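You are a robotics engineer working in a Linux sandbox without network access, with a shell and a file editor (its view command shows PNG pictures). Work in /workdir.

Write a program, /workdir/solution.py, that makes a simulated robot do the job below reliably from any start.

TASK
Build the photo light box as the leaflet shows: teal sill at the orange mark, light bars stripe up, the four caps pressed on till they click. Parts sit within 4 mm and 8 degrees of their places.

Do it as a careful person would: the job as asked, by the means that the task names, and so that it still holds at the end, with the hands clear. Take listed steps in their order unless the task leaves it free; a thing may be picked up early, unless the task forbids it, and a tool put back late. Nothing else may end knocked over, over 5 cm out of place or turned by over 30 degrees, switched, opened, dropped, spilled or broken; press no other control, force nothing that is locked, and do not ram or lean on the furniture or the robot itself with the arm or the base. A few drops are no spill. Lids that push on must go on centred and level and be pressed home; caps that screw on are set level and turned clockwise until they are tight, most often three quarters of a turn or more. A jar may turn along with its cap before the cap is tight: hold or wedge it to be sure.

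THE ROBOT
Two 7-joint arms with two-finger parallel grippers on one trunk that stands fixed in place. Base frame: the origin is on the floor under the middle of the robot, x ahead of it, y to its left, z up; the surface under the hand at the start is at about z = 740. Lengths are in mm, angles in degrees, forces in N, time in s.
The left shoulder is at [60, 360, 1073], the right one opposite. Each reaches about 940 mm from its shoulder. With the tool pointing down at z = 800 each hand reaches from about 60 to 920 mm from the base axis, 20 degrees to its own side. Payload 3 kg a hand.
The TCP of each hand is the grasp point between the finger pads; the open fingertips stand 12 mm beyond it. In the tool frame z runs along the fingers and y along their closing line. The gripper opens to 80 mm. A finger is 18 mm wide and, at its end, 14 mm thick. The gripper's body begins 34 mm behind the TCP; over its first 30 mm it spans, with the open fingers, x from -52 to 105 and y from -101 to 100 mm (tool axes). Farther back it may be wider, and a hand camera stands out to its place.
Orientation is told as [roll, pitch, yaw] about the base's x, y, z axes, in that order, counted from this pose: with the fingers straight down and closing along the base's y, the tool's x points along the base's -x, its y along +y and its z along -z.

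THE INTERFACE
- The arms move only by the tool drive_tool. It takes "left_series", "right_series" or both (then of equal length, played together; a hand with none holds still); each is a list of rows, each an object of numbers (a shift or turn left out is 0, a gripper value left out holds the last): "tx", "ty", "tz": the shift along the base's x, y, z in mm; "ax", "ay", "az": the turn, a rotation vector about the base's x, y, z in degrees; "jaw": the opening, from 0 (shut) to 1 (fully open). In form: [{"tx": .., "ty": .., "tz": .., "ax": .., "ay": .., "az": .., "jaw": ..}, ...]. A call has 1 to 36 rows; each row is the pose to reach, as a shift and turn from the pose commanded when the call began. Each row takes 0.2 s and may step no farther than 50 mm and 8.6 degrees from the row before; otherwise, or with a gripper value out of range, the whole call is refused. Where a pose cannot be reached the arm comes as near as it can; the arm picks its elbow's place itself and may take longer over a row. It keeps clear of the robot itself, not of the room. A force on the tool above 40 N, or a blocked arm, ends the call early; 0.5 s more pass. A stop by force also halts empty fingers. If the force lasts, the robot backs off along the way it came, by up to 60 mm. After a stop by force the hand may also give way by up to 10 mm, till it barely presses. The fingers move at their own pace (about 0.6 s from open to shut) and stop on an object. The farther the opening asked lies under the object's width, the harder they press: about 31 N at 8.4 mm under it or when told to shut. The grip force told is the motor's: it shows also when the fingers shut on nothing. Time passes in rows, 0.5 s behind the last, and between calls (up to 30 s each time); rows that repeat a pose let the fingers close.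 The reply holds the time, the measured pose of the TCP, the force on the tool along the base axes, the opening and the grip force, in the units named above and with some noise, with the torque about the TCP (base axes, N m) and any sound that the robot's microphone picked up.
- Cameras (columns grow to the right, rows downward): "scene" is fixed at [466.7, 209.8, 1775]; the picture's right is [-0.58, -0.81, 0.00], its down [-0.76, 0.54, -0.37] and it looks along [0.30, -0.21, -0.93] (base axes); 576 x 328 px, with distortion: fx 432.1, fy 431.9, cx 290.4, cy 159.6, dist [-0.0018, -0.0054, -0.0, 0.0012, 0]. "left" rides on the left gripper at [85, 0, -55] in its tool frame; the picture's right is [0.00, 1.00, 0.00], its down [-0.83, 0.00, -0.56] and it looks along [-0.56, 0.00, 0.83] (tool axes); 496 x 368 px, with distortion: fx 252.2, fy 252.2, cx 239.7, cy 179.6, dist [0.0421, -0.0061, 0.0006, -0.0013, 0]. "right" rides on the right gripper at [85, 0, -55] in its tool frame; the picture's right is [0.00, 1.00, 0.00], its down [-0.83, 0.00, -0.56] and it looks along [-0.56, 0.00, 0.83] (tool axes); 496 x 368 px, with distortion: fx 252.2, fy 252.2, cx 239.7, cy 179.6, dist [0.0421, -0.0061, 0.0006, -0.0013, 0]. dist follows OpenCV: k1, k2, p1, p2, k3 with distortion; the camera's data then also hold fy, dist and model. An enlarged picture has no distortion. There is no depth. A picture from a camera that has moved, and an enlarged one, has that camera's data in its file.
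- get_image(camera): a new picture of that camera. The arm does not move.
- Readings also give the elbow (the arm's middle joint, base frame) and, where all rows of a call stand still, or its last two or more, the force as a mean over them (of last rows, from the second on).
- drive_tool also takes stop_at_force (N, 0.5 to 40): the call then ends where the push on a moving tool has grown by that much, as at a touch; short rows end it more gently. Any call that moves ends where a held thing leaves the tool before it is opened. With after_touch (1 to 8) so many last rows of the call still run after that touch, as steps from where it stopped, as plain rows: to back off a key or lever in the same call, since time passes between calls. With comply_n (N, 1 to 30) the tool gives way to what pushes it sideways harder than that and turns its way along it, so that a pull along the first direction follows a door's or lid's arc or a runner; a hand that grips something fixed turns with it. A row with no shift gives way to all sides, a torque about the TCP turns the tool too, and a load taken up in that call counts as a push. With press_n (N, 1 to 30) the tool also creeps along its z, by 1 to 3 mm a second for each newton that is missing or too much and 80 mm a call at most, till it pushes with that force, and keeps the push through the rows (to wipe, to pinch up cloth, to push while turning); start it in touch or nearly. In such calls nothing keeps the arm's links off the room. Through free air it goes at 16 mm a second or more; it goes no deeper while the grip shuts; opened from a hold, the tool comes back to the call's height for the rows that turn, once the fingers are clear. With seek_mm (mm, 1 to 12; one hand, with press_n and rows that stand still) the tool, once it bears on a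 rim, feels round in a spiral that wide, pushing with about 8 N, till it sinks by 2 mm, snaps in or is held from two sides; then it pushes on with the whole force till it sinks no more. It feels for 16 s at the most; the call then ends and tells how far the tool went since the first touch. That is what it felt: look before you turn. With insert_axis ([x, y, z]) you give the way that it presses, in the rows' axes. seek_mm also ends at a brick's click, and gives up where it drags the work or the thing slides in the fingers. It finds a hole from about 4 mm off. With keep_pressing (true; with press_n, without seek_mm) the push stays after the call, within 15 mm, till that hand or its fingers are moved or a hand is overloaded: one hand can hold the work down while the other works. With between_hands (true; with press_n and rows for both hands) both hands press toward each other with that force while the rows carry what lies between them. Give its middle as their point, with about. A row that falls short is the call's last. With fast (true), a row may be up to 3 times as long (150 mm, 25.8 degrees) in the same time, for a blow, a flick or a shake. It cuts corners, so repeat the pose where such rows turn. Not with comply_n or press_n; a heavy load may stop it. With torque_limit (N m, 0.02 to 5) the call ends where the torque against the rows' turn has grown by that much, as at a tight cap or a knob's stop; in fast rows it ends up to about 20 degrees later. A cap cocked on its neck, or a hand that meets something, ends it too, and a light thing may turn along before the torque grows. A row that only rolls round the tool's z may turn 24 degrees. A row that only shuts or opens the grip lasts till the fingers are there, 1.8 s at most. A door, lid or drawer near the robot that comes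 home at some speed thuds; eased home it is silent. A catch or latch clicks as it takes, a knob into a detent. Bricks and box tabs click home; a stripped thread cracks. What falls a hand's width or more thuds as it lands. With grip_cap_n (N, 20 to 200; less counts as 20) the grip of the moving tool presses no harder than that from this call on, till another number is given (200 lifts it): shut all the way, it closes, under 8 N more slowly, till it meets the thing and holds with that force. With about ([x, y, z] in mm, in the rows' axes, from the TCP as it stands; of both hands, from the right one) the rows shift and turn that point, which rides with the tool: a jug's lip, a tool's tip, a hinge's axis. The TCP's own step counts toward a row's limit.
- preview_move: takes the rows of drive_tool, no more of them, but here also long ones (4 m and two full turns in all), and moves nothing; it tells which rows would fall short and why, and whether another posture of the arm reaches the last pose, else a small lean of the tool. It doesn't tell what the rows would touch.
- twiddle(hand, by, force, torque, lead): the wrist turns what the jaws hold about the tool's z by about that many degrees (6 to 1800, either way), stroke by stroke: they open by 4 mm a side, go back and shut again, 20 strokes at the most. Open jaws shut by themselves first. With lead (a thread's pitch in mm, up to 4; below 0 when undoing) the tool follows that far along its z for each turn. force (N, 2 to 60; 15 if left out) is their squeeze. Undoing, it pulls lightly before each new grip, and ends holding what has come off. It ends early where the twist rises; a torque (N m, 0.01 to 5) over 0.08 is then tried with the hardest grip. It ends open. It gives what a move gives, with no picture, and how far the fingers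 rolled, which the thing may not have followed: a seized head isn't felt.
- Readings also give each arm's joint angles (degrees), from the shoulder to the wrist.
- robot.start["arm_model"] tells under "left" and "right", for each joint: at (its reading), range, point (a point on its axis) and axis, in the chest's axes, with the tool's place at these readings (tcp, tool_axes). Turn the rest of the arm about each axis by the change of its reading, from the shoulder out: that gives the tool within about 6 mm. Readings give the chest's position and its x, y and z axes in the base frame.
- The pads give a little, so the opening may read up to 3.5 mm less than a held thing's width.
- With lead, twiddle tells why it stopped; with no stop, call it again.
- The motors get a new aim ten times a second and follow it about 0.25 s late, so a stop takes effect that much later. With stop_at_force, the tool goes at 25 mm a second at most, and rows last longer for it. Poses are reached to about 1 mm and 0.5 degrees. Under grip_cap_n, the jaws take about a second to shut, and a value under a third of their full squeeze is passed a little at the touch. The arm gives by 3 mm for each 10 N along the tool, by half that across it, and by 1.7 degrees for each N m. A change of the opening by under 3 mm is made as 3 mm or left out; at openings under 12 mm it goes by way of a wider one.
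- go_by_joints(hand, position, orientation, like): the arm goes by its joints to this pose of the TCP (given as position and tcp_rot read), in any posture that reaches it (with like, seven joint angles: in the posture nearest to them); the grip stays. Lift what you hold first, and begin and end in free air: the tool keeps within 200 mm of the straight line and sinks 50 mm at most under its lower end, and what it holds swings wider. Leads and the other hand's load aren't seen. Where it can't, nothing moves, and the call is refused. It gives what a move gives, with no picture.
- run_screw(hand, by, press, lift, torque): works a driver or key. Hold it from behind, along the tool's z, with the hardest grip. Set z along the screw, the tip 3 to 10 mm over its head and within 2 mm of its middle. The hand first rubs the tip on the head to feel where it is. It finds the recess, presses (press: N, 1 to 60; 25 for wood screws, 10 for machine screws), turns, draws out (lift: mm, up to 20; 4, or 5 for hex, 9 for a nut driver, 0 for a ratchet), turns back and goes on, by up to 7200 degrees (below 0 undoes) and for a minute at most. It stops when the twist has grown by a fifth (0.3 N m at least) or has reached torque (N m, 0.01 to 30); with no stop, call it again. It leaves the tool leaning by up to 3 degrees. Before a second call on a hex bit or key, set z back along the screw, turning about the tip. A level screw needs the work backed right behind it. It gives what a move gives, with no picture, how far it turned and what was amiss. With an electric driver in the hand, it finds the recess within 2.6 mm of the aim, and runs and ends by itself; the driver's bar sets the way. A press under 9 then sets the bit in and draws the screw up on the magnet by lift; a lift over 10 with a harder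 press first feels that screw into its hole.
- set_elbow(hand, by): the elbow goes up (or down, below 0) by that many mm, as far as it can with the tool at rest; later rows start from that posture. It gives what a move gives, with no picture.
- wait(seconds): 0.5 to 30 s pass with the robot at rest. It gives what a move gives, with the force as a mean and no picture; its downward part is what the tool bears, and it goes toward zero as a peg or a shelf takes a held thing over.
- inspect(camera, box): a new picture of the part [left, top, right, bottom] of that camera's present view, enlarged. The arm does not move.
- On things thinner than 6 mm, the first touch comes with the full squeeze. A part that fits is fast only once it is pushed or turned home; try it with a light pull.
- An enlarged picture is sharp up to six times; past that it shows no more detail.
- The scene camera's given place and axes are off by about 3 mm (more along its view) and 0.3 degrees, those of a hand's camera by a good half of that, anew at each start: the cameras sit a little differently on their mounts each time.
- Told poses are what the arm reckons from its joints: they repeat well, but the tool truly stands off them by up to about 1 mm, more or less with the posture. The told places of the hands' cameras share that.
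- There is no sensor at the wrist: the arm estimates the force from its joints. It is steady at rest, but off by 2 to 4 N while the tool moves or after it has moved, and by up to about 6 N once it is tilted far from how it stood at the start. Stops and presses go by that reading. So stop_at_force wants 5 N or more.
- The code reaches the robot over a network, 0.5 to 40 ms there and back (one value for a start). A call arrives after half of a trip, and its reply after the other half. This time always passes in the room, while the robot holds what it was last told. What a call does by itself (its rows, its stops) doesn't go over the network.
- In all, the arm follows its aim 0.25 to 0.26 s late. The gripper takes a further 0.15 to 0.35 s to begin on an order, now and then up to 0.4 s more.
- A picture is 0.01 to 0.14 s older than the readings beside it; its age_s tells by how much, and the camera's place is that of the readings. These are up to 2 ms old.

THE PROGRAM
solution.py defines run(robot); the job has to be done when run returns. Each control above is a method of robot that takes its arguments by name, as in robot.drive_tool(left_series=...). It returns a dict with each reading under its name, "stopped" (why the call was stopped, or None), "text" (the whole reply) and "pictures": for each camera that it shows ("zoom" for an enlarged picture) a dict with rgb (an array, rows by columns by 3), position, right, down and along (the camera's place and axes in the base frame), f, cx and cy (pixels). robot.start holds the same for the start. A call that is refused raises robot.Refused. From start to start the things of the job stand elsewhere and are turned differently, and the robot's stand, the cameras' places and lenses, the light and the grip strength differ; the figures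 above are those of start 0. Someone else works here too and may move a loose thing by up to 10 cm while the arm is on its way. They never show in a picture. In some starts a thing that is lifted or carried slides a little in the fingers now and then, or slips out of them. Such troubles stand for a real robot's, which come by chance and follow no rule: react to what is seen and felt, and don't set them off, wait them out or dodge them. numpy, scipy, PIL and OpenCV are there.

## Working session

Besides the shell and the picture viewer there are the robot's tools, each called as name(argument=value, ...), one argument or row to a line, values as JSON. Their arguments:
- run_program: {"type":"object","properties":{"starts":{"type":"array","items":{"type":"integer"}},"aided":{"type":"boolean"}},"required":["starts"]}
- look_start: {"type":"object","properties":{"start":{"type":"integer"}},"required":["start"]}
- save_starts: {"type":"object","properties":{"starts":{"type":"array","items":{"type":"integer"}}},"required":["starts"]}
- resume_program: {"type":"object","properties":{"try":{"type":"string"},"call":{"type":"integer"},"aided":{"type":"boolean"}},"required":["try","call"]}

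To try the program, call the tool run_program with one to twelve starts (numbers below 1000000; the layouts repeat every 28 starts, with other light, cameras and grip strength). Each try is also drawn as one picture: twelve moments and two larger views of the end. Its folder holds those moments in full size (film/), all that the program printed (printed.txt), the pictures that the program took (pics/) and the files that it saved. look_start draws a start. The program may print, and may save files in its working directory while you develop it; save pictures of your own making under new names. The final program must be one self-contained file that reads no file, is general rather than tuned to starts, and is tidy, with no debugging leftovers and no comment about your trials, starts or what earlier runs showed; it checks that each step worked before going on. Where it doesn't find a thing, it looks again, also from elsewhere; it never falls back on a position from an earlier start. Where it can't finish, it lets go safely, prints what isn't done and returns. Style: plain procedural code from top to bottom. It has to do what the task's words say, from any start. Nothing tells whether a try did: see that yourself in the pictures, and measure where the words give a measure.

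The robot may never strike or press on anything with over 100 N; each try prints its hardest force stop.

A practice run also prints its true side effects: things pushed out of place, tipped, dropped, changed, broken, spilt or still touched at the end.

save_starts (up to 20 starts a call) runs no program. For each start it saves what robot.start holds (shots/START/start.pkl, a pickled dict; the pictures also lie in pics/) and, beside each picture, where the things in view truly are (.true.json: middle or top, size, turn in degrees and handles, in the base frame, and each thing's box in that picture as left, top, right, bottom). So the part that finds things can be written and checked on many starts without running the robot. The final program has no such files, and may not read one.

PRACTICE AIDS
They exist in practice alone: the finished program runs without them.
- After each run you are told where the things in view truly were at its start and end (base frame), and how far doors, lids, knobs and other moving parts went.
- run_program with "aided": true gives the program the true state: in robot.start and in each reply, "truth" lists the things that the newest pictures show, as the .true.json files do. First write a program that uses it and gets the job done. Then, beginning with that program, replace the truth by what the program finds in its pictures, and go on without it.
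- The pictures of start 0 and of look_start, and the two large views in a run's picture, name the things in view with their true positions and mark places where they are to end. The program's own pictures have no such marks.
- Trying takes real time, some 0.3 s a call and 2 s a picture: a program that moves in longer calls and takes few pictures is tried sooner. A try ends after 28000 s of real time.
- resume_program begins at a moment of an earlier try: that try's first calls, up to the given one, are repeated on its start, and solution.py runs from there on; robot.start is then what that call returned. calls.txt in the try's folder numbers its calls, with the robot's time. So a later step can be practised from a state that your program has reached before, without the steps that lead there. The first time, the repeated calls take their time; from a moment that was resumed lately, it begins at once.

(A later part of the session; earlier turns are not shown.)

```bash
cd /workdir && cat src/c_fit.py src/d_arm.py
```

```text
# ---------------------------------------------------------------- fitting edges to pictures

def project(view, points):
    q = (np.asarray(points, float) - view["eye"][:3, 3]) @ view["eye"][:3, :3]
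    depth = np.maximum(q[..., 2], 1e-3)
    x, y = np.clip(q[..., 0] / depth, -3, 3), np.clip(q[..., 1] / depth, -3, 3)
    if view["dist"] is not None:
        k1, k2, p1, p2, k3 = view["dist"]
        r = np.minimum(x * x + y * y, 2)
        s = 1 + r * (k1 + r * (k2 + r * k3))
        x, y = x * s + 2 * p1 * x * y + p2 * (r + 2 * x * x), y * s + p1 * (r + 2 * y * y) + 2 * p2 * x * y
    return np.stack([x * view["f"] + view["cx"], y * view["f"] + view["cy"]], -1)


def inside(view, pixels, border):
    size = np.array(view["image"].shape[1::-1])
    return ((pixels > border) & (pixels < size - 1 - border)).all(-1)


def sample(image, pixels):
    pixels = pixels.astype(np.float32)
    return cv2.remap(image, pixels[..., 0], pixels[..., 1], cv2.INTER_LINEAR, borderMode=cv2.BORDER_REPLICATE)


def slopes(view, blur):
    """The picture's colour gradients along its rows and columns at that scale."""
    blur = round(float(np.clip(blur, 0.7, 5)) * 2 + 0.01) / 2
    if blur not in view:
        image = cv2.GaussianBlur(view["image"], (0, 0), blur)
        view[blur] = [cv2.Sobel(image, cv2.CV_32F, a, 1 - a, ksize=1) * (blur + 0.5) for a in (1, 0)]
    return view[blur]


def edge_strength(view, blur, pixels, across):
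    """The step in colour at these pixels, taken across each point's edge."""
    gx, gy = slopes(view, blur)
    return norm(sample(gx, pixels) * across[:, None, None, 0] + sample(gy, pixels) * across[:, None, None, 1])


def edge_points(view, outline, T):
    """The visible points of an outline: their pixels, normals and motion with the pose."""
    eye = view["eye"][:3, 3]
    rows, own = outline(put(inv(T), eye))
    world = put(T, rows[:, :3])
    pixels = project(view, world)
    keep = inside(view, pixels, 4)
    keep[keep] = ~(hidden(eye, world[keep], moved(T, own), -0.2) | hidden(eye, world[keep], view["cover"], 0.8))
    rows, pixels = rows[keep], pixels[keep]
    along = project(view, put(T, rows[:, :3] + 0.01 * rows[:, 3:])) - pixels
    along /= np.maximum(norm(along), 1e-9)[:, None]
    motion = np.stack([project(view, put(T @ pose(d[:3], d[3:]), rows[:, :3])) - pixels
                       for d in 0.01 * np.eye(6)], -1) * 100
    scale = view["f"] / np.median(norm(world[keep] - eye)) if keep.any() else 1.0
    return dict(view=view, rows=rows, pixels=pixels, along=along, across=along[:, ::-1] * (-1, 1), motion=motion, scale=scale)


def nearest_edges(points, reach):
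    """For each point, how far across its edge the picture's edge lies, and how clear that is."""
    reach = max(reach * points["scale"], 2.0)
    steps = np.arange(-np.ceil(reach) - 1, np.ceil(reach) + 1.1, 0.5)
    line = points["pixels"][:, None] + steps[None, :, None] * points["across"][:, None]
    stride = max(0.4 * points["scale"], 1.0) * points["along"][:, None]
    strength = sum(edge_strength(points["view"], 0.12 * points["scale"], line + k * stride, points["across"])
                   for k in (-1, 0, 1)) / 3
    before, middle, after = strength[:, :-2], strength[:, 1:-1], strength[:, 2:]
    merit = np.sqrt(middle) * ((middle >= before) & (middle > after)) / (1 + (steps[1:-1] / reach) ** 2)
    pick = np.arange(len(merit)), merit.argmax(1)
    bend = np.minimum(before[pick] - 2 * middle[pick] + after[pick], -1e-6)
    offset = steps[1:-1][pick[1]] + 0.25 * np.clip((before[pick] - after[pick]) / bend, -1, 1)
    return offset, np.clip((middle[pick] - 6) / 24, 0, 1) * (merit[pick] > 0)


def refine(views, outline, guess, spread, change, reaches):
    """Improves a change of pose by robust least squares; also gives the share of edges that agree."""
    for reach in reaches:
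        normal = np.diag(1 / np.maximum(spread, 1e-4) ** 2)
        pull = -normal @ change
        weight = count = 0.0
        for view in views:
            points = edge_points(view, outline, guess @ pose(change[:3], change[3:]))
            if not len(points["pixels"]):
                continue
            offset, clear = nearest_edges(points, reach)
            slope = np.einsum("ni,nij->nj", points["across"], points["motion"])
            noise = max(0.5, 0.12 * points["scale"])
            w = clear / (1 + (offset / max(noise, 0.35 * reach * points["scale"])) ** 2) / (2.5 * noise) ** 2
            normal += slope.T @ (slope * w[:, None])
            pull += slope.T @ (offset * w)
            weight += (clear * np.exp(-0.5 * (offset / (1.8 * noise)) ** 2)).sum()
            count += len(offset)
        change = change + np.linalg.solve(normal, pull)
    return change, weight / max(count, 12, 25 * len(views) - 25)


def about(outline, pivot):
    """The same outline, told in a frame that stands at the pivot."""
    back = inv(pivot)

    def turned(eye):
        rows, solids = outline(put(pivot, eye))
        return np.c_[put(back, rows[:, :3]), rows[:, 3:] @ back[:3, :3].T], moved(back, solids)
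    return turned


def fit(views, outline, guess, spread, search=None, pivot=np.eye(4)):
    """The pose near a guess at which an outline matches the pictures best.

    spread: how far the guess may be off (mm and degrees, in the pivot's axes); search: the same for a wider,
    coarse search that comes first. Gives the pose and the share of edges that agree.
    """
    spread, outline, guess = np.array(spread, float), about(outline, pivot), guess @ pivot
    starts = [np.zeros(6)]
    if search is not None:
        search = np.array(search, float)
        sets = [p for p in (edge_points(v, outline, guess) for v in views) if len(p["pixels"])]
        random = np.random.default_rng(0)
        tries, size = random.uniform(-1, 1, (3000, 6)) * search, search / 8
        for blur in (0.7, 0.4, 0.25):
            score = np.zeros(len(tries))
            for p in sets:
                some = slice(None, None, len(p["pixels"]) // 120 + 1)
                pixels = p["pixels"][some, None] + np.einsum("nij,kj->nki", p["motion"][some], tries)
                strength = edge_strength(p["view"], blur * p["scale"], pixels, p["across"][some])
                score += (strength / (strength + 40)).sum(0) * some.step
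            starts = []
            for candidate in tries[np.argsort(-score)[:400]]:
                if len(starts) < 5 and all((np.abs(candidate - s) > search / 6).any() for s in starts):
                    starts.append(candidate)
            tries = np.repeat(starts, 200, 0) + random.normal(size=(200 * len(starts), 6)) * size
            size = size / 2.5
        spread = np.maximum(spread, search)
    results = [refine(views, outline, guess, spread, s, (1.2, 0.8, 0.6)) for s in starts]
    change = max(results, key=lambda r: r[1])[0]
    change, support = refine(views, outline, guess, spread, change, (0.5, 0.4, 0.4))
    return guess @ pose(change[:3], change[3:]) @ inv(pivot), support


# ---------------------------------------------------------------- the arms

HANDS = ("left", "right")
SIDE = dict(left=1, right=-1)
DOWN = pose(turn=(0, 180, 0))           # the tool pointing down, its camera on the -x side
PAD = 3.2                               # the middle of the pads lies so far beyond the TCP
STRETCH_LIMIT = 712.0                   # from shoulder to wrist
TWIST_LIMIT = 158.0                     # the last joint, from the middle of its range
PALM = [block(23, 103, (-34, -60)), block(32, 103, (-60, -104)), block((-53, -30), 16, (-44, -84)),
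        (pose((94, 0, -67), (0, -34, 0)), np.array([13.0, 14, 13]), False),
        (pose((56, 0, -84), (0, -22, 0)), np.array([32.0, 7, 6]), False),
        block(45, 45, (-104, -255)), block(28, 92, (-104, -160))]

S = SimpleNamespace()                   # what is known of the robot and the things in this run


class Trouble(Exception):
    """A step did not work out."""


def act(name, **arguments):
    try:
        reply = getattr(S.robot, name)(**arguments)
    except S.robot.Refused as refusal:
        raise Trouble(f"{name} was refused: {refusal}") from None
    if "left_position" in reply:
        S.now = reply
    S.heard += [text for text in reply["text"].splitlines() if text.startswith("heard")]
    return reply


def tool(hand):
    T = pose(S.now[hand + "_position"])
    T[:3, :3] = Rotation.from_euler("xyz", S.now[hand + "_tcp_rot"], degrees=True).as_matrix()
    return T @ DOWN


def opening(hand):
    return S.now[hand + "_grip_width"]


def holding(hand):
    return opening(hand) > max(KINDS[S.held.kind].width - 4, 1)


def finger_solids(width):
    return [solid for s in SIGNS for solid in (
        block(9.5, (s * (width / 2 - 1), s * (width / 2 + 14.5)), (-6, 12)),
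        block(11, (s * (width / 2 + 5), s * (width / 2 + 21)), (-6, -16)),
        block(11, (s * (width / 2 + 8), s * (width / 2 + 27)), (-16, -34)))]


def posture(hand, tools):
    """For tool poses, with the elbow up: the arm's stretch, the last joint's twist, the wrist and the forearm."""
    z = tools[:, :3, 2]
    hub = tools[:, :3, 3] - 207 * z - S.shoulder[hand]
    forearm = unit(hub)
    for _ in range(3):
        outward = unit(forearm - dot(forearm, z) * z)
        wrist = hub - 88 * outward
        span, way = norm(wrist), unit(wrist)
        dip = np.arccos(np.clip((393 ** 2 + span ** 2 - 327 ** 2) / (786 * span), -1, 1))[:, None] + 0.21
        forearm = np.cos(dip) * way + np.sin(dip) * unit(way[:, 2:] * way - UP)
    x = tools[:, :3, 0]
    twist = np.degrees(np.arctan2(dot(np.cross(outward, x), z), -dot(outward, x)))[:, 0]
    return span, wrap(twist + 45 * SIDE[hand]), wrist + S.shoulder[hand], way


def arm_boxes(hand, tools, solids):
    """The boxes of the solids that ride on the tool, and of the wrist and forearm, at these tool poses."""
    _, _, wrist, way = posture(hand, tools)
    link = np.tile(np.eye(4), (len(tools), 1, 1))
    along = unit(way - 0.2 * UP)
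    across = unit(np.cross(UP, along))
    link[:, :3] = np.stack([along, across, np.cross(along, across), wrist - 90 * along], -1)
    poses = np.concatenate([tools[:, None] @ np.array([s[0] for s in solids]), link[:, None]], 1)
    return poses, np.array([s[1] for s in solids] + [(155, 75, 58)])


def part_solids(leave_out=()):
    return [solid for part in S.parts if not (part.lost or any(part is other for other in (S.held, *leave_out)))
            for solid in moved(part.at, KINDS[part.kind].solids)]


def carried():
    return moved(S.held.in_hand, KINDS[S.held.kind].solids) if S.held else []


def clearance(hand, tools, width, load=(), leave_out=()):
    """How far the arm and its load stay from everything else at each of these tool poses."""
    other = HANDS[hand == "left"]
    poses, halves = arm_boxes(other, tool(other)[None], PALM)
    room = S.furniture + part_solids(leave_out)
    if other == S.busy:
        poses, halves = arm_boxes(other, parking(other)[None], PALM)
    room = room + [(at, half + 15, False) for at, half in zip(poses[0], halves)]
    return gaps(*arm_boxes(hand, np.array(tools), PALM + finger_solids(width) + list(load)), room)


def in_reach(hand, tools, spare=0.0):
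    span, twist, _, _ = posture(hand, np.array(tools))
    return (span < STRETCH_LIMIT - spare) & (np.abs(twist) < TWIST_LIMIT - spare)


def drawn_in(hand, T):
    """The pose, shifted toward the shoulder as far as it takes to be well in reach."""
    inward = pose(4 * unit((S.shoulder[hand] - T[:3, 3]) * (1, 1, 0)))
    while posture(hand, T[None])[0][0] > STRETCH_LIMIT - 8:
        T = inward @ T
    return T


def coordinates(hand, T):
    """Place, tilt and yaw of a tool pose; the yaw is counted the way that the wrist can turn."""
    axis = np.cross(-UP, T[:3, 2])
    tilt = unit(axis) * np.degrees(np.arctan2(norm(axis), -T[2, 2]))
    _, twist, _, way = posture(hand, T[None])
    about = np.degrees(np.arctan2(way[0, 1], way[0, 0])) + twist[0] - 45 * SIDE[hand]
    return np.r_[T[:3, 3], tilt[:2], about + wrap(yaw_of(pose(turn=-tilt) @ T @ DOWN) - about)]


def between(hand, start, end, step, eased=True):
    """Tool poses from start to end, at most step mm apart."""
    a, b = coordinates(hand, start), coordinates(hand, end)
    rows = max(norm(b[:3] - a[:3]) / step, (norm(b[3:5] - a[3:5]) + abs(b[5] - a[5])) / min(8, step), 0.5)
    count = int(np.ceil(rows * 1.3 if eased else rows))
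    t = np.arange(1, count + 1) / count
    t = t - 0.045 * np.sin(2 * np.pi * t) if eased else t
    return [pose(c[:3], (c[3], c[4], 0)) @ flat((0, 0, 0), c[5]) @ DOWN for c in a + t[:, None] * (b - a)]


def drive(hand, poses, **options):
    """Takes the tool through the poses; tells why it stopped early, if it did."""
    start = tool(hand)
    for first in range(0, len(poses), 36):
        rows = [dict(zip(("tx", "ty", "tz", "ax", "ay", "az"),
                         map(float, np.r_[T[:3, 3] - start[:3, 3], turn_of(T @ inv(start))])))
                for T in poses[first:first + 36]]
        reply = act("drive_tool", **{hand + "_series": rows}, **options)
        if S.held and not holding(hand):
            raise Trouble(f"the {S.held.kind} slipped out of the fingers")
        if reply["stopped"]:
            return reply["stopped"]
        start = poses[first:first + 36][-1]
    return None


def shift(hand, by, step, **options):
    start = tool(hand)
    return drive(hand, between(hand, start, pose(by) @ start, step, eased=False), **options)


def rest():
    act("wait", seconds=0.5)


def set_opening(hand, width):
    act("drive_tool", **{hand + "_series": [dict(jaw=float(np.clip(width / 80, 0, 1)))] * 2})


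def follow(hand, stops, step):
    """Moves through free air by way of these poses."""
    poses = [tool(hand)]
    for stop in stops:
        poses += between(hand, poses[-1], stop, step) + [stop]
    stopped = drive(hand, poses[1:])
    if stopped:
        raise Trouble(f"the {hand} arm was stopped: {stopped}")
    if norm(tool(hand)[:3, 3] - stops[-1][:3, 3]) > 12 or norm(turn_of(inv(stops[-1]) @ tool(hand))) > 4:
        raise Trouble(f"the {hand} arm fell short")


def route(hand, goal):
    """The poses by way of which the hand gets to the goal with room to spare."""
    start, width, load = tool(hand), opening(hand), carried()
    ends = clearance(hand, [start, goal], width, load)
    options = [[goal]]
    for height in np.arange(max(start[2, 3], goal[2, 3]), 1200, 30):
        over = [drawn_in(hand, raised(T, height - T[2, 3])) for T in (start, goal)]
        options.append([over[0], over[1], goal])
    best, least = None, -np.inf
    for stops in options:
        poses = [start]
        for stop in stops:
            poses += between(hand, poses[-1], stop, 12, eased=False)
        poses = np.array(poses)
        wanted = np.full(len(poses), 22.0)
        for end, gap in zip((start, goal), ends):
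            aside = norm(poses[:, :2, 3] - end[:2, 3]) + 2 * norm(poses[:, :3, 0] - end[:3, 0]) * 50
            wanted = np.minimum(wanted, gap - 1.5 + 0.25 * aside)
        spare = (clearance(hand, poses, width, load) - wanted).min()
        spare = min(spare, STRETCH_LIMIT + 4 - posture(hand, poses[1:])[0].max())
        if spare > least:
            best, least = stops, spare
        if spare >= 0:
            break
    if least < -12:
        raise Trouble(f"the {hand} hand has no free way")
    return best


def parking(hand):
    return flat(S.shoulder[hand], 15 * SIDE[hand]) @ pose((590, 0, 0)) @ DOWN


def twisted(hand):
    return abs(S.now[hand + "_joint angles"][2]) > 25


def park():
    """Takes the hand that worked last out of the way, and sets its arm upright again."""
    hand = S.busy
    if hand:
        follow(hand, route(hand, parking(hand)), 42)
        if twisted(hand):
            act("go_by_joints", hand=hand, position=[float(v) for v in parking(hand)[:3, 3]],
                orientation=[0, 0, 15 * SIDE[hand]], like=[-15, 12, 0, 105, 0, 62, 0])
        S.busy = None


def travel(hand, goal):
    if S.busy != hand:
        park()
    S.busy = hand
    follow(hand, route(hand, goal), 30 if S.held else 42)


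def align(hand, goal, points, tolerance):
    """Creeps up on a tool pose till these points of the tool are level with their places to the tolerance."""
    for attempt in range(10):
        now = tool(hand)
        error = put(goal, points) - put(now, points)
        turn = turn_of(goal @ inv(now))
        if norm(error[:, :2]).max() < tolerance * (1 + attempt / 8) and abs(error[:, 2].mean()) < 1 and norm(turn) < 0.7:
            return
        middle = put(now, points).mean(0)
        turn = turn * (1 if norm(turn) > 0.45 else UP * (len(points) > 1))
        step = pose(middle + error.mean(0), turn) @ pose(-middle) @ now
        if drive(hand, between(hand, now, step, 10, eased=False) + [step]):
            raise Trouble(f"the {hand} arm was stopped while lining up")
```

```bash
cd /workdir && cat src/e_look.py
```

```text
# ---------------------------------------------------------------- looking

MOUNT = pose((85, 0, -55), (0, -33.82, 0)) @ flat((0, 0, 0), 90)       # a hand's camera in the tool frame
FINGER_EDGES = np.vstack([rows for s in SIGNS for rows in (
    line((9, s * 9.45, -4.5), (9, s * 9.45, 7.5), 12), line((9, s * 3, 9.5), (9, s * 9.5, 9.5), 6),
    line((-9, s * 3, -5.6), (-9, s * 9, -5.6), 6), line((9, s * 3, -5.6), (9, s * 9, -5.6), 6))])
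ON_TABLE = np.array([1.0, 1, 0, 0, 0, 1])


def as_view(shot):
    eye = pose(shot["position"])
    eye[:3, :3] = Rotation.from_matrix(np.c_[shot["right"], shot["down"], shot["along"]]).as_matrix()
    return dict(image=shot["rgb"].astype(np.float32), eye=eye, f=shot["f"], cx=shot["cx"], cy=shot["cy"],
                dist=shot.get("dist"))


def foreseen(hand, T):
    """The view that the hand's camera has at that tool pose."""
    return dict(S.lens[hand], eye=T @ S.mount[hand])


def cover(hand, T, subjects):
    """All that may hide the subjects from the hand's camera at that tool pose."""
    load = [] if any(part is S.held for part in subjects) else carried()
    return S.holders + part_solids(subjects) + moved(T, finger_solids(opening(hand)) + load)


def picture(hand, subjects, points=None, margin=0.0):
    """A new picture of some parts, enlarged as far as these points and a margin about them allow."""
    view = foreseen(hand, tool(hand))
    size = np.array(view["image"].shape[1::-1])
    low, high = np.zeros(2), size * 1.0
    if points is not None:
        pixels = project(view, points)
        border = margin * view["f"] / norm(points - view["eye"][:3, 3])[:, None]
        low, high = np.clip((pixels - border).min(0), 0, size), np.clip((pixels + border).max(0), 0, size)
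    half = size / 2 * np.clip(((high - low) / size).max(), 1 / 6, 1)
    if half[0] > 0.45 * size[0]:
        view = as_view(act("get_image", camera=hand)["pictures"][hand])
    else:
        middle = np.clip((low + high) / 2, half, size - half)
        box = [int(v) for v in np.r_[middle - half, middle + half].round()]
        view = as_view(act("inspect", camera=hand, box=box)["pictures"]["zoom"])
    T = view["eye"] @ inv(MOUNT)
    T[:3, 3] = S.now[hand + "_position"]
    return dict(view, tool=T, eye=T @ S.mount[hand], opening=opening(hand), cover=cover(hand, T, subjects))


def corners(solids, grow=0.0):
    signs = np.array([(i, j, k) for i in SIGNS for j in SIGNS for k in SIGNS])
    return np.vstack([put(at, signs * (half + grow)) for at, half, _ in solids])


def viewpoint(hand, near, points, subjects, slab=None, shun=None):
    """A tool pose near the given one and turned alike, from which most of the points are to be seen.

    slab: the pose of a thin plate that must not be seen edge on; shun: a pose to keep well aside from.
    """
    steps = (0, -30, 30, -60, 60, -100, 100)
    shifts = np.array([(x, y, z) for x in steps for y in steps for z in (0, 25, 50, 90)], float)
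    shifts = shifts[np.argsort(norm(shifts), kind="stable")]
    poses = np.array([pose(s + S.attempt % 3 * np.array([-8, 8, 12])) @ near for s in shifts])
    usable = in_reach(hand, poses, 2) & (clearance(hand, poses, opening(hand), carried()) > 10)
    if slab is not None:
        usable &= np.abs((inv(slab) @ poses @ S.mount[hand])[:, 1, 3]) > 25
    if shun is not None:
        ray = unit(points.mean(0) - (shun @ S.mount[hand])[:3, 3])
        usable &= norm(np.cross(poses[:, :3, 3] - shun[:3, 3], ray)) > 55
    best, most = None, -np.inf
    for T, length in zip(poses[usable], norm(shifts[usable])):
        if 1 - length / 400 < most:
            break
        view = foreseen(hand, T)
        seen = inside(view, project(view, points), 18)
        seen[seen] = ~hidden(view["eye"][:3, 3], points[seen], cover(hand, T, subjects), 1.5)
        if seen.mean() - length / 400 > most:
            best, most = T, seen.mean() - length / 400
    if best is None:
        raise Trouble(f"the {hand} hand has no place to look from")
    return best


def nearest_hand(point):
    return min(S.hands, key=lambda hand: norm(point - S.shoulder[hand]))


def heading(hand, point):
    return np.degrees(np.arctan2(*(point - S.shoulder[hand])[1::-1]))


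def overlook(point, turn, back=110, height=340):
    """Takes a hand, turned by that much, to where it sees the table about a point from well above."""
    hand = S.busy if S.held else nearest_hand(point)
    facing = flat(point * (1, 1, 0), heading(hand, point) - turn * SIDE[hand])
    travel(hand, drawn_in(hand, facing @ pose((-back, 0, TABLE + height)) @ DOWN))
    if opening(hand) < 75 and not S.held:
        set_opening(hand, 80)
    rest()
    return hand


# ---------------------------------------------------------------- finding the things

def colour_mask(view, name):
    image = cv2.GaussianBlur(view["image"], (0, 0), 0.7)
    bright = image[image.min(2) >= np.percentile(image.min(2), 97)].mean(0)
    hue, strength, light = cv2.split(cv2.cvtColor(image * (bright.mean() / bright).astype(np.float32) / 255,
                                                  cv2.COLOR_RGB2HSV))
    light = light / (bright.mean() / 255)
    return dict(base=(hue > 12) & (hue < 36) & (strength > 0.64) & (light > 0.45),
                rail=(hue > 188) & (hue < 232) & (strength > 0.36) & (light > 0.6 - 0.45 * (strength - 0.36)),
                bar=(hue > 43) & (hue < 70) & (strength > 0.42) & (light > 0.45),
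                backdrop=(light < 0.33) & (hue > 150), diffuser=(strength < 0.14) & (light > 0.58),
                sill=(hue > 160) & (hue < 192) & (strength > 0.45),
                cap=(((hue < 9) & (strength > 0.45)) | ((hue > 338) & (strength > 0.27))) & (light > 0.2),
                plinth=(hue > 212) & (hue < 250) & (strength > 0.4) & (light < 0.65),
                roof=(strength < 0.14) & (light > 0.66))[name].astype(np.uint8)


def on_plane(view, pixels, z):
    lens = np.array([[view["f"], 0, view["cx"]], [0, view["f"], view["cy"]], [0, 0, 1]])
    dist = None if view["dist"] is None else np.array(view["dist"], float)
    rays = cv2.undistortPoints(np.array(pixels, float).reshape(-1, 1, 2), lens, dist)[:, 0]
    rays = np.c_[rays, np.ones(len(rays))] @ view["eye"][:3, :3].T
    return view["eye"][:3, 3] + rays * ((z - view["eye"][2, 3]) / np.minimum(rays[:, 2:], -1e-3))


# The patch of colour that gives a part away: its height on the part and the ranges of its length and width.
PATCHES = dict(base=(DECK, (85, 120), (3, 45)), rail=(8, (150, 195), (14, 42)), bar=(10, (66, 95), (2, 14)),
               sill=(20, (115, 170), (1, 50)), cap=(9, (12, 36), (9, 27)), plinth=(22, (36, 68), (32, 60)),
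               roof=(8, (150, 190), (108, 145)))
TILTS = dict(plinth=15, roof=3)         # how such a part leans where it lies over a tray's edge


def patches(view, name):
    """Rough poses for the parts of a kind, from the patches of their colour."""
    height, lengths, widths = PATCHES[name]
    found = []
    for contour in cv2.findContours(colour_mask(view, name), cv2.RETR_LIST, cv2.CHAIN_APPROX_NONE)[0]:
        if len(contour) >= 10:
            points = on_plane(view, contour, KINDS[name].rest + height)[:, :2]
            middle, (length, width), yaw = cv2.minAreaRect(points.astype(np.float32))
            if width > length:
                length, width, yaw = width, length, yaw + 90
            if lengths[0] < length < lengths[1] and widths[0] < width < widths[1]:
                at = flat((*middle, KINDS[name].rest), yaw)
                if name == "base":
                    found += [at @ flat((0, s * (87 + width / 2), 0), s * 90) for s in SIGNS]
                else:
                    found.append(at)
    return found


def sightings(hand, view, name):
    """The poses at which the picture shows parts of a kind, the clearest first."""
    found = []
    for guess in patches(view, name):
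        if hidden(view["eye"][:3, 3], guess[None, :3, 3], S.leaflet, 0)[0]:
            continue
        close = picture(hand, S.parts, corners(moved(guess, KINDS[name].solids)), 15)
        top = pose(PATCHES[name][0] * UP)
        search = np.array([8, 8, 0, 0, 0, 4 * (KINDS[name].turns < 24)])
        at, support = fit([close], KINDS[name].outline, guess, search + (0, 0, 2, 0, 0, 0), search)
        for yaw in range(0, 360, 45) if name in TILTS and support < 0.82 else ():
            tilted = guess @ top @ pose(-2 * UP, put(flat((0, 0, 0), yaw), (TILTS[name], 0, 0))) @ inv(top)
            search = np.array([5, 5, 2, TILTS[name] / 3, TILTS[name] / 3, search[5]])
            other, better = fit([close], KINDS[name].outline, tilted, search, search, top)
            if better > support:
                at, support = other, better
        if support > 0.5 and all(norm(at[:2, 3] - other[:2, 3]) > 12 for _, other in found):
            found.append((support, at))
    return [at for _, at in sorted(found, key=lambda f: -f[0])]


def tray_outline(name):
    (x0, x1), (y0, y1) = TRAYS[name]["x"], TRAYS[name]["y"]
    return fixed([rectangle((x1 - x0) / 2 - 6, (y1 - y0) / 2 - 6, 0, (40, 40), 6, ((x0 + x1) / 2, (y0 + y1) / 2))])


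def find_tray(hand, view, name):
    """A tray's pose, from the two parts in its first rests and from its rim."""
    beams = sorted(sightings(hand, view, name)[:2], key=lambda at: norm(at[:2, 3]))
    guesses = []
    for at in beams:
        at = flat((*at[:2, 3], FELT), yaw_of(at) + 90)
        at = at if at[:2, 0] @ at[:2, 3] > 0 else at @ flat((0, 0, 0), 180)
        guesses += [at @ pose((-x, -y, 0)) for _, x, y in TRAYS[name]["holds"][:2]]
    agreed = [a for a in guesses[:2] for b in guesses[2:] if norm(a[:3, 3] - b[:3, 3]) < 12]
    fits = [fit([view], tray_outline(name), guess, 2 * ON_TABLE, 3 * ON_TABLE) for guess in agreed or guesses]
    tray, support = max(fits, key=lambda f: f[1], default=(None, 0))
    return tray if agreed or support > 0.55 else None


def add_part(name, at, lost=False):
    """Enters a part; its spread tells how far it may lie from where it is thought to be."""
    tilt, height = dict(plinth=(6, 3), roof=(3, 3)).get(name, (0.2, 0.4))
    spread = (6, 4, 0.4, 4.5, 0.2, 1.5) if name in SLABS else (6, 6, height, tilt, tilt, 1.5 * (KINDS[name].turns < 24))
    part = SimpleNamespace(kind=name, at=at, origin=at, spread=np.array(spread), lost=lost, in_hand=None, place=None)
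    S.parts.append(part)
    return part


def add_tray(name, tray):
    """Enters a tray, its holders and the parts to be expected in them."""
    S.trays[name] = tray
    S.furniture += moved(tray, [block(TRAYS[name]["x"], TRAYS[name]["y"], (-8, 0.5))])
    for held, x, y in TRAYS[name]["holds"]:
        at = tray @ flat((x, y, 0), 90)
        S.holders += moved(at, holder_solids(held))
        S.furniture += moved(at, holder_solids(held))
        add_part(held, raised(at, KINDS[held].rest - FELT + S.base.at[2, 3] - TABLE))


def missing(part):
    part.lost = True
    return Trouble(f"the {part.kind} is not where it was")


def placed(*names):
    return [part for part in S.parts if part.kind in names and part.place is not None]


def loose(name):
    return [part for part in S.parts if part.kind == name and part.place is None]


def tray_middle(name):
    return put(S.trays[name], (np.mean(TRAYS[name]["x"]), np.mean(TRAYS[name]["y"]), 0))


def survey():
    """Finds the base and the two trays, and from them where the leaflet stands."""
    for bearing in (20, -20, 50, -50, 0, 35, -35, 70, -70):
        hand = overlook(put(flat((0, 0, TABLE), bearing), (760, 0, 0)), 25 * S.attempt)
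        view = picture(hand, S.parts)
        for name in TRAYS:
            tray = None if name in S.trays else find_tray(hand, view, name)
            if tray is not None:
                S.trays[name] = tray
        for at in sightings(hand, view, "base")[:1] if S.base is None else ():
            S.base = add_part("base", at)
        if S.base and len(S.trays) == 2:
            break
    else:
        raise Trouble("the base and the two trays were not all found")
    forward = unit(sum(tray[:3, 0] for tray in S.trays.values()))
    S.bench = flat((0, 0, TABLE), np.degrees(np.arctan2(forward[1], forward[0])))
    rims = put(inv(S.bench), corners([solid for name, tray in S.trays.items() for solid in moved(
        tray, [block(TRAYS[name]["x"], TRAYS[name]["y"], 0)])]))
    S.front, S.back = rims[:, 0].min(), rims[:, 0].max()
    leaflet = S.bench @ pose((S.back + 10, 0, 0), (0, 28, 0))
    S.furniture += moved(leaflet, [block((0, 100), 900, (0, 340))])
    S.leaflet = moved(leaflet, [block((50, 100), 900, (0, 340))])
    S.hands = [hand for hand in HANDS if norm((S.base.at[:3, 3] - S.shoulder[hand])[:2]) < 900
               or any(hand == nearest_hand(tray_middle(name)) for name in TRAYS)]


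def take_stock(name):
    """Looks at a tray once more, for its exact place and for the parts that lie loose on it."""
    wanted = TRAYS[name]["loose"]
    for turn in (0, 90, 45):
        hand = overlook(tray_middle(name), turn)
        view = picture(hand, S.parts)
        if not loose(name):
            tray = find_tray(hand, view, name)
            add_tray(name, S.trays[name] if tray is None else tray)
        for lying, count in wanted.items():
            for at in sightings(hand, view, lying) if len(loose(lying)) < count else ():
                if len(loose(lying)) < count and all(norm(part.at[:2, 3] - at[:2, 3]) > 14 for part in loose(lying)):
                    add_part(lying, at if lying in TILTS else flat((*at[:2, 3], S.base.at[2, 3] + 8), yaw_of(at)))
        if all(len(loose(lying)) == count for lying, count in wanted.items()):
            return
    for lying, count in wanted.items():
        while len(loose(lying)) < count:
            add_part(lying, pose(tray_middle(name)), lost=True)


def calibrate(hand):
    """Finds how the hand's camera sits, from its own fingers and from the base seen from three sides."""
    looks = []
    for turn in (160, 80, 0):
        facing = flat(S.base.at[:3, 3], heading(hand, S.base.at[:3, 3]) - turn * SIDE[hand])
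        travel(hand, drawn_in(hand, facing @ pose((-35, 0, 255)) @ DOWN))
        set_opening(hand, 80)
        view = picture(hand, [S.base], corners(moved(S.base.at, [block(95, 95, (DECK, DECK))])), 6)
        at, support = fit([view], KINDS["base"].outline, S.base.at, (8, 8, 6, 0.5, 0.5, 3), (10, 10, 5, 0, 0, 2))
        if support < 0.5 or any(norm(at[:2, 3] - T[:2, 3]) > 16 for _, _, T in looks):
            raise missing(S.base)
        looks.append((view, KINDS["base"].outline, at))
    rows = FINGER_EDGES + np.sign(FINGER_EDGES) * (0, opening(hand) / 2, 0, 0, 0, 0)
    views = [dict(picture(hand, [], put(tool(hand), rows[s * rows[:, 1] > 0, :3]), 8), cover=[]) for s in SIGNS]
    at, support = fit(views, fixed([rows]), views[0]["tool"], (4, 4, 4, 0.4, 0.4, 0.4), (5, 5, 5, 0, 0, 0))
    looks += [(view, fixed([rows]), at) for view in views if support > 0.4]
    matches = []
    for index, (view, outline, at) in enumerate(looks):
        points = edge_points(view, outline, at)
        offset, clear = nearest_edges(points, 0.4)
        matches.append((view, points["rows"], points["pixels"] + offset[:, None] * points["across"], points["across"],
                        np.sqrt(clear) / max(points["scale"] / 4, 1), index < 3))

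    def misfit(x):
        base = flat((*looks[2][2][:2, 3], TABLE), yaw_of(looks[2][2])) @ pose(x[6:9], x[9:12])
        errors = [x / np.r_[3, 3, 3, 0.3, 0.3, 0.3, 9, 9, 1.5, 0.2, 0.2, 3, np.full(9, 0.2)]]
        for index, (view, rows, pixels, across, weight, on_base) in enumerate(matches):
            at = pose(x[12 + 3 * index:15 + 3 * index]) @ base if on_base else view["tool"]
            seen = project(dict(view, eye=view["tool"] @ MOUNT @ pose(x[:3], x[3:6])), put(at, rows[:, :3]))
            error = dot(seen - pixels, across)[:, 0] * weight
            errors.append(error / np.sqrt(1 + np.abs(error)))
        return np.concatenate(errors), base

    x = least_squares(lambda x: misfit(x)[0], np.zeros(21)).x
    S.mount[hand] = MOUNT @ pose(x[:3], x[3:6])
    base = misfit(x)[1]
    S.base.at = flat(base[:3, 3], yaw_of(base))
```

```bash
cd /workdir && cat src/e_lost.py src/f_plan.py
```

```text
# ---------------------------------------------------------------- finding a part again, however it lies

LOOK_ALIKE = [("diffuser", "roof", "base"), ("backdrop", "bar", "plinth"), ("post",) + SLABS + BEAMS]
OVER = pose(turn=(180, 0, 0))
# Parts that are known by a patch on one face: the patch's colour and its shape.
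MARKS = dict(plinth=[("plinth", drum(24, (21.9, 22)))],
             bar=[("bar", block(40, 3, (9.9, 10))), ("diffuser", block(58, 6, (0, 0.1)))])


def region_of(view, solid):
    region = np.zeros(view["image"].shape[:2], np.uint8)
    cv2.fillConvexPoly(region, cv2.convexHull(project(view, corners([solid], 2)).round().astype(np.int32)), 1)
    return region > 0


def evidence(view, part, colour):
    """For each pixel, how much it speaks for the part. A post is known by its streaks, any other by a colour."""
    scale = view["f"] / (view["eye"][2, 3] - TABLE)
    if part.kind == "post":
        gx, gy = (slope.mean(2) for slope in slopes(view, 0.7))
        signs = np.dstack([gx * gx - gy * gy, 2 * gx * gy]) / (gx * gx + gy * gy + 25 ** 2)[..., None]
    else:
        signs = 2 * colour_mask(view, colour).astype(np.float32) - 1
        spot = put(inv(S.bench), on_plane(view, np.indices(signs.shape[::-1]).T, TABLE))[:, 0].reshape(signs.shape)
        signs[(spot < S.front - 70) | (spot > S.back + 60)] = 0
    alike = next((names for names in LOOK_ALIKE if colour in names[:3]), ()) + (part.kind, "post")
    for other in S.parts:
        for solid in moved(other.at, KINDS[other.kind].solids) if not other.lost else ():
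            region = region_of(view, solid)
            if other.kind in alike:
                signs[region] = 0
            elif part.kind != "post":
                signs[region] = np.maximum(signs[region], -0.15)
    for solid in moved(view["tool"], finger_solids(view["opening"])):
        signs[region_of(view, solid)] = 0
    signs[[0, -1]] = signs[:, [0, -1]] = 0
    return cv2.GaussianBlur(signs, (0, 0), (2.0 if part.kind == "post" else 1.0) * scale)


def skin(solid, count):
    """Points spread evenly over a solid about its middle, and their normals."""
    _, half, is_round = solid
    spots = 2 * ((np.arange(count)[:, None] * (0.8192, 0.6710, 0.5497) + 0.37) % 1) - 1
    axis = np.searchsorted(np.cumsum(1 / half) / (1 / half).sum(), (np.arange(count) + 0.5) / count)
    normals = np.eye(3)[axis] * np.sign(spots)
    spots = np.where(normals != 0, normals, spots)
    if is_round:
        spots[:, :2] = unit(spots[:, :2]) * np.abs(spots[:, :2]).max(1, keepdims=True)
        normals[axis < 2] = spots[axis < 2] * (1, 1, 0)
    return spots * half, normals


def agreement(view, signs, name, mark, poses):
    """From -1 to 1, how well the evidence agrees with a solid of the part at each of these poses of its middle."""
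    middles, turns = poses[:, :3, 3], poses[:, :3, :3]
    ray = unit(view["eye"][:3, 3] - middles)
    if name == "post":
        axis = middles[:, None] + np.linspace(-58, 58, 10)[:, None] * turns[:, None, :, 2]
        side = np.cross(ray, turns[:, :, 2])
        x, y = unit(np.diff(project(view, axis[:, [0, -1]]), axis=1)).transpose(2, 0, 1)
        streaks = [dot(sample(signs, project(view, axis + offset * unit(side)[:, None])),
                       np.dstack([y * y - x * x, -2 * x * y])).mean((1, 2)) for offset in (-8, -3, 3, 8)]
        return (np.min(streaks, 0) + np.mean(streaks, 0) / 3) * np.minimum(4 * norm(side), 1)
    points, normals = skin(mark, 150)
    offset = (mark[0] - KINDS[name].solids[0][0])[:3, 3]
    facing = np.maximum(ray[:, None] @ turns @ normals.T, 0)[:, 0] * (normals @ offset >= 0)
    seen = sample(signs, project(view, middles[:, None] + (points + offset) @ turns.transpose(0, 2, 1)))
    return (facing * seen).sum(1) / np.sqrt(facing.sum(1) * 75 + 1)


def rough_poses(part, views, near, radius, colour, mark):
    """Some poses, within a radius of a point, at which the part explains the pictures well."""
    random = np.random.default_rng(0)
    at, half, is_round = KINDS[part.kind].solids[0]
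    signs = [evidence(view, part, colour) for view in views]
    room, found, many = S.furniture[:-1] + part_solids([part]), [], 12000
    tries = np.tile(np.eye(4), (many, 1, 1))
    tilts = np.radians(random.choice([0, 0, 0, 0, 20, 45, 70, 80, 90, 90, 90], many))
    tries[:, :3, :3] = Rotation.from_euler("ZXZ", np.c_[random.uniform(0, 7, many), tilts,
                                                        random.integers(0, 4, many) * np.pi / 2]).as_matrix()
    tries = tries @ OVER if mark[0][2, 3] < at[2, 3] else tries
    heights = TABLE + np.abs(tries[:, 2, :3]) @ half + random.exponential(22, many)
    for k, view in enumerate(views):
        odds = norm(signs[k]) ** 2 if part.kind == "post" else np.maximum(signs[k], 0)
        pixels = np.c_[np.nonzero(odds + 1)[::-1]]
        odds = (odds.ravel().astype(float) + 1e-6) * (norm(on_plane(view, pixels, heights.mean()) - near) < 2 * radius + 200)
        picks = pixels[random.choice(len(odds), len(heights[k::len(views)]), p=odds / odds.sum())]
        tries[k::len(views), :3, 3] = on_plane(view, picks, heights[k::len(views), None])

    def shape(poses):
        return poses[:, :3, :3] * half @ poses[:, :3, :3].transpose(0, 2, 1)

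    def merit(poses):
        score = np.mean([agreement(view, s, part.kind, mark, poses) for view, s in zip(views, signs)], 0)
        score -= 0.05 * (norm((poses[:, :3, 3] - near)[:, :2]) / radius) ** 4
        for other in found:
            apart, unlike = norm(poses[:, :3, 3] - other[:3, 3]), norm(norm(shape(poses) - shape(other[None])))
            score -= apart < half.max() if is_round else apart + unlike < half.max() / 2
        best = np.argsort(-score)[:400]
        gap = gaps(poses[best, None], half[None] * (0.8 if is_round else 1), room)
        return best[np.argsort(0.01 * np.maximum(np.abs(gap) - 4, 0) - score[best])]

    for _ in range(2 if is_round or part.kind in MARKS else 3):
        poses = tries
        for size in 0.78 ** np.arange(14):
            best = merit(poses)[:int(15 + 120 * size)]
            noise = random.normal(size=(1200, 6)) * random.uniform(0.2, 1.3, (1200, 1)) * size
            noise[:len(best)] = 0
            poses = poses[np.resize(best, 1200)]
            poses[:, :3, 3] += noise[:, :3] * (3 + half.max() / 10)
            poses[:, :3, :3] = poses[:, :3, :3] @ Rotation.from_rotvec(noise[:, 3:] * 0.25).as_matrix()
        found.append(poses[0])
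    return [T @ inv(at) for T in found]


def ways_to_lie(name, at):
    """Poses that are hard to tell from this one by colour alone."""
    middle, _, is_round = KINDS[name].solids[0]
    centre = at @ middle
    level = pose(centre[:3, 3])
    level[:3, :3] = np.c_[centre[:3, 0], unit(np.cross(UP, centre[:3, 0])), np.zeros(3)]
    level[:3, 2] = np.cross(level[:3, 0], level[:3, 1])
    poses = [centre, centre @ OVER]
    if is_round:
        level = pose(centre[:3, 3])
        poses += [level, level @ OVER] + [level @ flat((0, 0, 0), yaw) @ pose(turn=(0, 90, 0)) for yaw in range(0, 360, 45)]
    elif name in BEAMS:
        poses += [level @ pose(turn=(roll, 0, 0)) for roll in (0, 90, 180, 270)]
    elif name == "post":
        poses = [T @ pose(z * UP) for T in poses for z in (-12, -4, 4, 12)]
        if abs(centre[2, 2]) > 0.7:
            poses += [pose((*centre[:2, 3], z)) @ middle for z in (FELT - 4, TABLE + DECK)]
        poses = [T @ flat((0, 0, 0), yaw) for T in poses for yaw in (0, 45)]
    lowest = dict(post=-0.7, bar=-2, cap=-2, plinth=-2).get(name, -0.01)
    return [T @ inv(middle) for T in poses if T[2, 2] > lowest]


def best_fit(part, views, guess):
    """The best fit of the part's edges near a guess, in a pose that none of its like takes up."""
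    kind = KINDS[part.kind]
    middle, half, is_round = kind.solids[0]
    search = np.r_[4, 4, 4, np.minimum(np.degrees(4 / np.sqrt(half @ half - half ** 2)), 20)]
    search[5] *= kind.turns < 24
    fits = [fit(views, kind.outline, T, search, search, middle) for T in ways_to_lie(part.kind, guess)]
    others = part_solids([other for other in S.parts if other.kind != part.kind])
    room = gaps(np.array([[T @ middle] for T, _ in fits]), half[None] * (0.7 if is_round else 1), S.furniture[:1] + others)
    return max(((T, support * (gap > -4)) for (T, support), gap in zip(fits, room)), key=lambda f: f[1])


def looks_at(point, subjects, margin, turns):
    """For each set of points, pictures of it from the sides that these turns of the hand give."""
    views = []
    for turn in turns:
        hand = overlook(point, turn + 10 * (S.attempt % 2))
        views.append([picture(hand, [], points, margin) for points in subjects])
    return list(zip(*views))


def find_again(part):
    """Looks for a lost part, first about its last place, then on the trays and between them."""
    kind = KINDS[part.kind]
    spots = sorted([tray_middle(name) for name in TRAYS] + [S.base.at[:3, 3]], key=lambda s: norm(s - part.at[:3, 3]))
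    for near, radius in [(np.r_[part.at[:2, 3], TABLE], 130)] + [(spot, 220) for spot in spots]:
        views, = looks_at(near, [near + ring(radius, 0, 12)[:, :3]], 20, (0, 70, 140))
        guesses = [best_fit(part, views, T)[0] for colour, mark in MARKS.get(part.kind, [(part.kind, kind.solids[0])])
                   for T in rough_poses(part, views, near, radius, colour, mark)]
        if norm(part.origin[:2, 3] - near[:2]) < radius:
            guesses.append(best_fit(part, views, part.origin)[0])
        closer = looks_at(near, [corners(moved(T, kind.solids)) for T in guesses], 15, (140, 70, 0))
        at, support = max((best_fit(part, views, T) for views, T in zip(closer, guesses)), key=lambda f: f[1])
        if support > 0.55:
            part.at, part.lost, part.spread = at, False, np.array([3, 3, 2, 2, 2, 2.0 * (kind.turns < 24)])
            return
    raise Trouble(f"the {part.kind} was not found")


def find_base_again():
    """Looks for the base after it has been moved; what stands on it has gone along."""
    for turn in (0, 45, 90, 135):
        hand = overlook(S.base.at[:3, 3], turn)
        for at in sightings(hand, picture(hand, S.parts), "base")[:1]:
            at = flat((*at[:2, 3], S.base.at[2, 3]), yaw_of(at))
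            for part in placed(*KINDS):
                part.at = at @ inv(S.base.at) @ part.at
            S.base.at, S.base.lost = at, False
            return
    raise Trouble("the base was not found")


# ---------------------------------------------------------------- choosing a hand and a grip

# How far above its place a part first meets something.
ENTRY = dict(base=0, plinth=12, post=SOCKET_DEPTH, backdrop=POST_TOP - DECK, diffuser=POST_TOP - DECK,
             sill=POST_TOP - DECK, rail=27.5, bar=19.5, cap=9.5, roof=15)
TIPPED = ("plinth", "post", "cap")      # these can be tipped up between the fingers when they have fallen over


def open_width(name):
    return KINDS[name].width + (16 if name in SLABS else 14)


def hover_height(name):
    return ENTRY[name] + (46 if name in SLABS else 25)


def grip_of(way, skew=0):
    """The tool's pose in the frame of the part that it holds."""
    return way.pads @ pose(turn=(skew, 0, 0)) @ pose(turn=(0, way.lean, 0)) @ DOWN @ pose(-PAD * UP)


def ways_to_hold(hand, name):
    """The ways to hold a part: where the pads sit, how the tool leans and what that costs in sureness."""
    tall = name in SLABS or name == "post"
    ways = []
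    for lean in (0, -10, 10, -20, 20, -30, 30, -40, 40, -45, 45, -50, 50):
        dip = 9.5 * np.sin(np.radians(abs(lean))) - 8.8 * (1 - np.cos(np.radians(lean)))
        for along in (0, -15, 15, -30, 30, -45, 45) if name in SLABS + BEAMS else (0,):
            for higher in (0, 4) if name in SLABS else (0,) if tall else (0, 6 + dip, 9) if name in BEAMS else (dip,):
                for yaw in range(0, 180, 15) if name == "roof" else (0,):
                    ways.append(SimpleNamespace(
                        pads=flat((along, 0, KINDS[name].grip_height + higher), yaw), lean=lean,
                        cost=(lean / (20 if tall else 12)) ** 2 + (along / 30) ** 2 + higher / 4 * (name in SLABS + BEAMS)))
    tools = np.array([grip_of(way) for way in ways])
    room = gaps(tools[:, None] @ np.array([s[0] for s in PALM]), np.array([s[1] for s in PALM]), KINDS[name].solids)
    for way, T in zip(ways, tools):
        view = foreseen(hand, T)
        way.cost += 3 * (not inside(view, project(view, KINDS[name].tips), 12).any())
    return [way for way, gap in zip(ways, room) if gap > 2]


def strain(hand, tools, heights):
    """What it costs the arm to stand at these heights above these tool poses."""
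    cost = np.zeros(len(tools))
    for height in heights:
        span, twist, _, _ = posture(hand, raised(tools, height))
        here = (np.maximum(span - STRETCH_LIMIT + 30, 0) / 20) ** 2 + (np.maximum(np.abs(twist) - 135, 0) / 15) ** 2
        here += 0.002 * np.abs(twist - 45 * SIDE[hand])
        cost = np.maximum(cost, np.where((span < STRETCH_LIMIT) & (np.abs(twist) < TWIST_LIMIT - 4), here, np.inf))
    return cost


def way_out(pads):
    """The direction, as near to upward as may be, in which open fingers leave a part from these pads."""
    return unit(UP - pads[..., 2:3, 1] * pads[..., :3, 1])


def crowding(hand, part, tools, heights, out=UP):
    """What it costs to come so near to other things with open fingers."""
    gap = np.min([clearance(hand, raised(raised(tools, h, out), 4), open_width(part.kind), leave_out=[part])
                  for h in heights], 0)
    return np.where(gap > 3, (np.maximum(12 - gap, 0) / 4) ** 2, np.inf)


def best_turns(hand, part, at, ways, heights, skews=(0,), falls=(0,)):
    """For each way to hold the part at that pose: the least cost, and the turn, skew and fall that give it."""
    turns = KINDS[part.kind].turns
    options = [(flat((0, 0, 0), 360 * k / turns), skew) for k in range(turns) for skew in skews]
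    tools = np.array([at @ turn @ grip_of(way, skew) for way in ways for turn, skew in options])
    out = way_out(np.array([at @ turn @ way.pads for way in ways for turn, _ in options]))
    base = np.tile([(skew / 5) ** 2 for _, skew in options], len(ways)) + strain(hand, tools, heights)
    base += (tools[:, 2, 1] / 0.15) ** 2 * (turns == 24)
    costs = np.full((len(tools), len(falls)), np.inf)
    usable = np.isfinite(base) & (tools[:, 2, 2] < -0.5)
    for column, fall in enumerate(falls if usable.any() else ()):
        costs[usable, column] = base[usable] + fall / 3 + 3 * (fall > 0) + crowding(
            hand, part, tools[usable], {max(h, fall) for h in heights}, out[usable])
    costs = costs.reshape(len(ways), -1)
    return costs.min(1), [options[i // len(falls)] + (falls[i % len(falls)],) for i in costs.argmin(1)]


def plan_for(hand, part, place):
    """The best way for that hand to bring the part to a place on the base."""
    name = part.kind
    ways = ways_to_hold(hand, name)
    skews = (0, -4, 4, -8, 8, -12, 12, -16, 16) if name in SLABS else (0,)
    falls = (0, 5, 10, 15, 20, 25, 30, 40, 50) if name in SLABS else (0,)
    top = hover_height(name)
    pick_cost, picks = best_turns(hand, part, part.at, ways, (0, 30, 60), skews)
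    place_cost, places = best_turns(hand, part, S.base.at @ place, ways, (0, top / 2, top), falls=falls)
    cost = np.array([way.cost for way in ways]) + pick_cost + place_cost
    best = cost.argmin()
    return SimpleNamespace(cost=cost[best], hand=hand, part=part, way=ways[best], pick_turn=picks[best][0],
                           skew=picks[best][1], place=place @ places[best][0], fall=places[best][2], tries=0)


def free_spot(hand, part, grips, pitches=(0,), room=14):
    """The best place on a tray for the part, pitched by one of these angles, that allows these grips; and its cost."""
    middle, half, _ = KINDS[part.kind].solids[0]
    half = half + (room - 14, 0, 0)
    lies = [pose(turn=(0, pitch, 0)) for pitch in pitches]
    lies = [raised(lie, np.abs(lie[2, :3]) @ half + S.base.at[2, 3] - TABLE) @ inv(middle) for lie in lies]
    spots = []
    for name, tray in S.trays.items():
        low, high = np.array([TRAYS[name]["x"], TRAYS[name]["y"]]).T
        poses = np.array([flat((x, y, 0), yaw) for x in range(low[0], high[0], 22) for y in range(low[1], high[1], 22)
                          for yaw in range(0, 360, 45)])
        poses = (poses[:, None] @ lies).reshape(-1, 4, 4)
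        centres, extent = (poses @ middle)[:, :2, 3], np.abs(poses[:, :2, :3]) @ half + 10
        poses = tray @ poses[((centres - extent > low) & (centres + extent < high)).all(1)]
        spots += list(poses[gaps((poses @ middle)[:, None], half[None], S.holders + part_solids([part])) > 14])
    spots = np.reshape(spots, (-1, 4, 4))
    cost = norm(spots[:, :3, 3] - part.at[:3, 3]) / 200 + 1 - (spots @ grips[0])[:, :3, 0] @ (part.at @ grips[0])[:3, 0]
    for grip in grips:
        cost += np.where((spots @ grip)[:, 2, 2] < -0.4, strain(hand, spots @ grip, (0, 60)), np.inf)
    spots, cost = spots[np.isfinite(cost)], cost[np.isfinite(cost)]
    if not len(spots):
        return None, np.inf
    cost += sum(crowding(hand, part, spots @ grip, (0,)) for grip in grips)
    return spots[cost.argmin()], cost.min()


def fallen(part):
    return tilt_of(part.at) > 50


def slanted(height, lean, back, cost=0, pitches=(0,), then=()):
    """A way to hold a part from any side; pitches: how it is put down; then: the grips that are to follow."""
    return SimpleNamespace(pads=pose(height * UP + put(pose(turn=(0, lean, 0)), back * UP)), lean=lean,
                           cost=cost + back / 3, pitches=pitches, then=list(then))


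def ways_to_right(part):
    """The ways to tip a fallen part up by a quarter turn, or else to lay it down where that can be done."""
    post = part.kind == "post"
    height = KINDS["post"].grip_height if post else KINDS[part.kind].solids[0][0][2, 3]
    sides = [(s, back) for s in SIGNS for back in (3, 6, 9, 12)]
    if tilt_of(part.at) > 135:
        ways = [slanted(height, s * 135, back, 0, (-s * 108,)) for s, back in sides]
        return ways + [slanted(height, 180, 3, 30, (180,), [grip_of(slanted(height, -135, 9))])]
    tipping = slanted(height, -55 if post else -45, 9)
    return [slanted(height, s * lean, back, lean / 20, (0,) if post else (-s * 18,))
            for s, back in sides for lean in ((45, 55, 65) if post else (45,))] + [
        slanted(along, s * lean, back, 30 + abs(lean - 90) / 5, (-s * 90,), [flat((0, 0, 0), 90 + s * 90) @ grip_of(tipping)])
        for s, back in sides for lean in (65, 90, 115) for along in ((70, 30, 115) if post else (height,))]


def plan_to_shift(hand, part):
    """The best way for that hand to put the part down in the open, nearer to upright if it has fallen over."""
    ways = ways_to_right(part) if fallen(part) else [
        SimpleNamespace(**vars(way), pitches=(0,), then=[]) for way in ways_to_hold(hand, part.kind)]
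    costs, picks = best_turns(hand, part, part.at, ways, (0, 30, 60))
    costs += [way.cost for way in ways]
    best = SimpleNamespace(cost=np.inf)
    for index in np.argsort(costs):
        if costs[index] + 5 >= best.cost:
            break
        spot, cost = free_spot(hand, part, [grip_of(ways[index])] + ways[index].then, ways[index].pitches)
        if costs[index] + cost < best.cost:
            best = SimpleNamespace(cost=costs[index] + cost, hand=hand, part=part, way=ways[index],
                                   pick_turn=picks[index][0], skew=0, place=None, spot=spot)
    return best


def choose(parts, place):
    """What to do next: right a fallen part, else bring one to the place, else shift one to where it is easier to take."""
    standing = [part for part in parts if not fallen(part)]
    for some, planner in (([part for part in parts if fallen(part) and part.kind in TIPPED], plan_to_shift),
                          (standing, lambda hand, part: plan_for(hand, part, place)),
                          ([part for part in standing if part.kind not in SLABS], plan_to_shift)):
        plans = [planner(hand, part) for hand in S.hands for part in some]
        if any(np.isfinite(plan.cost) for plan in plans):
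            return min(plans, key=lambda plan: plan.cost)
    for part in parts:
        part.lost = True
    raise Trouble(f"no hand can bring the {parts[0].kind} to its place")
```

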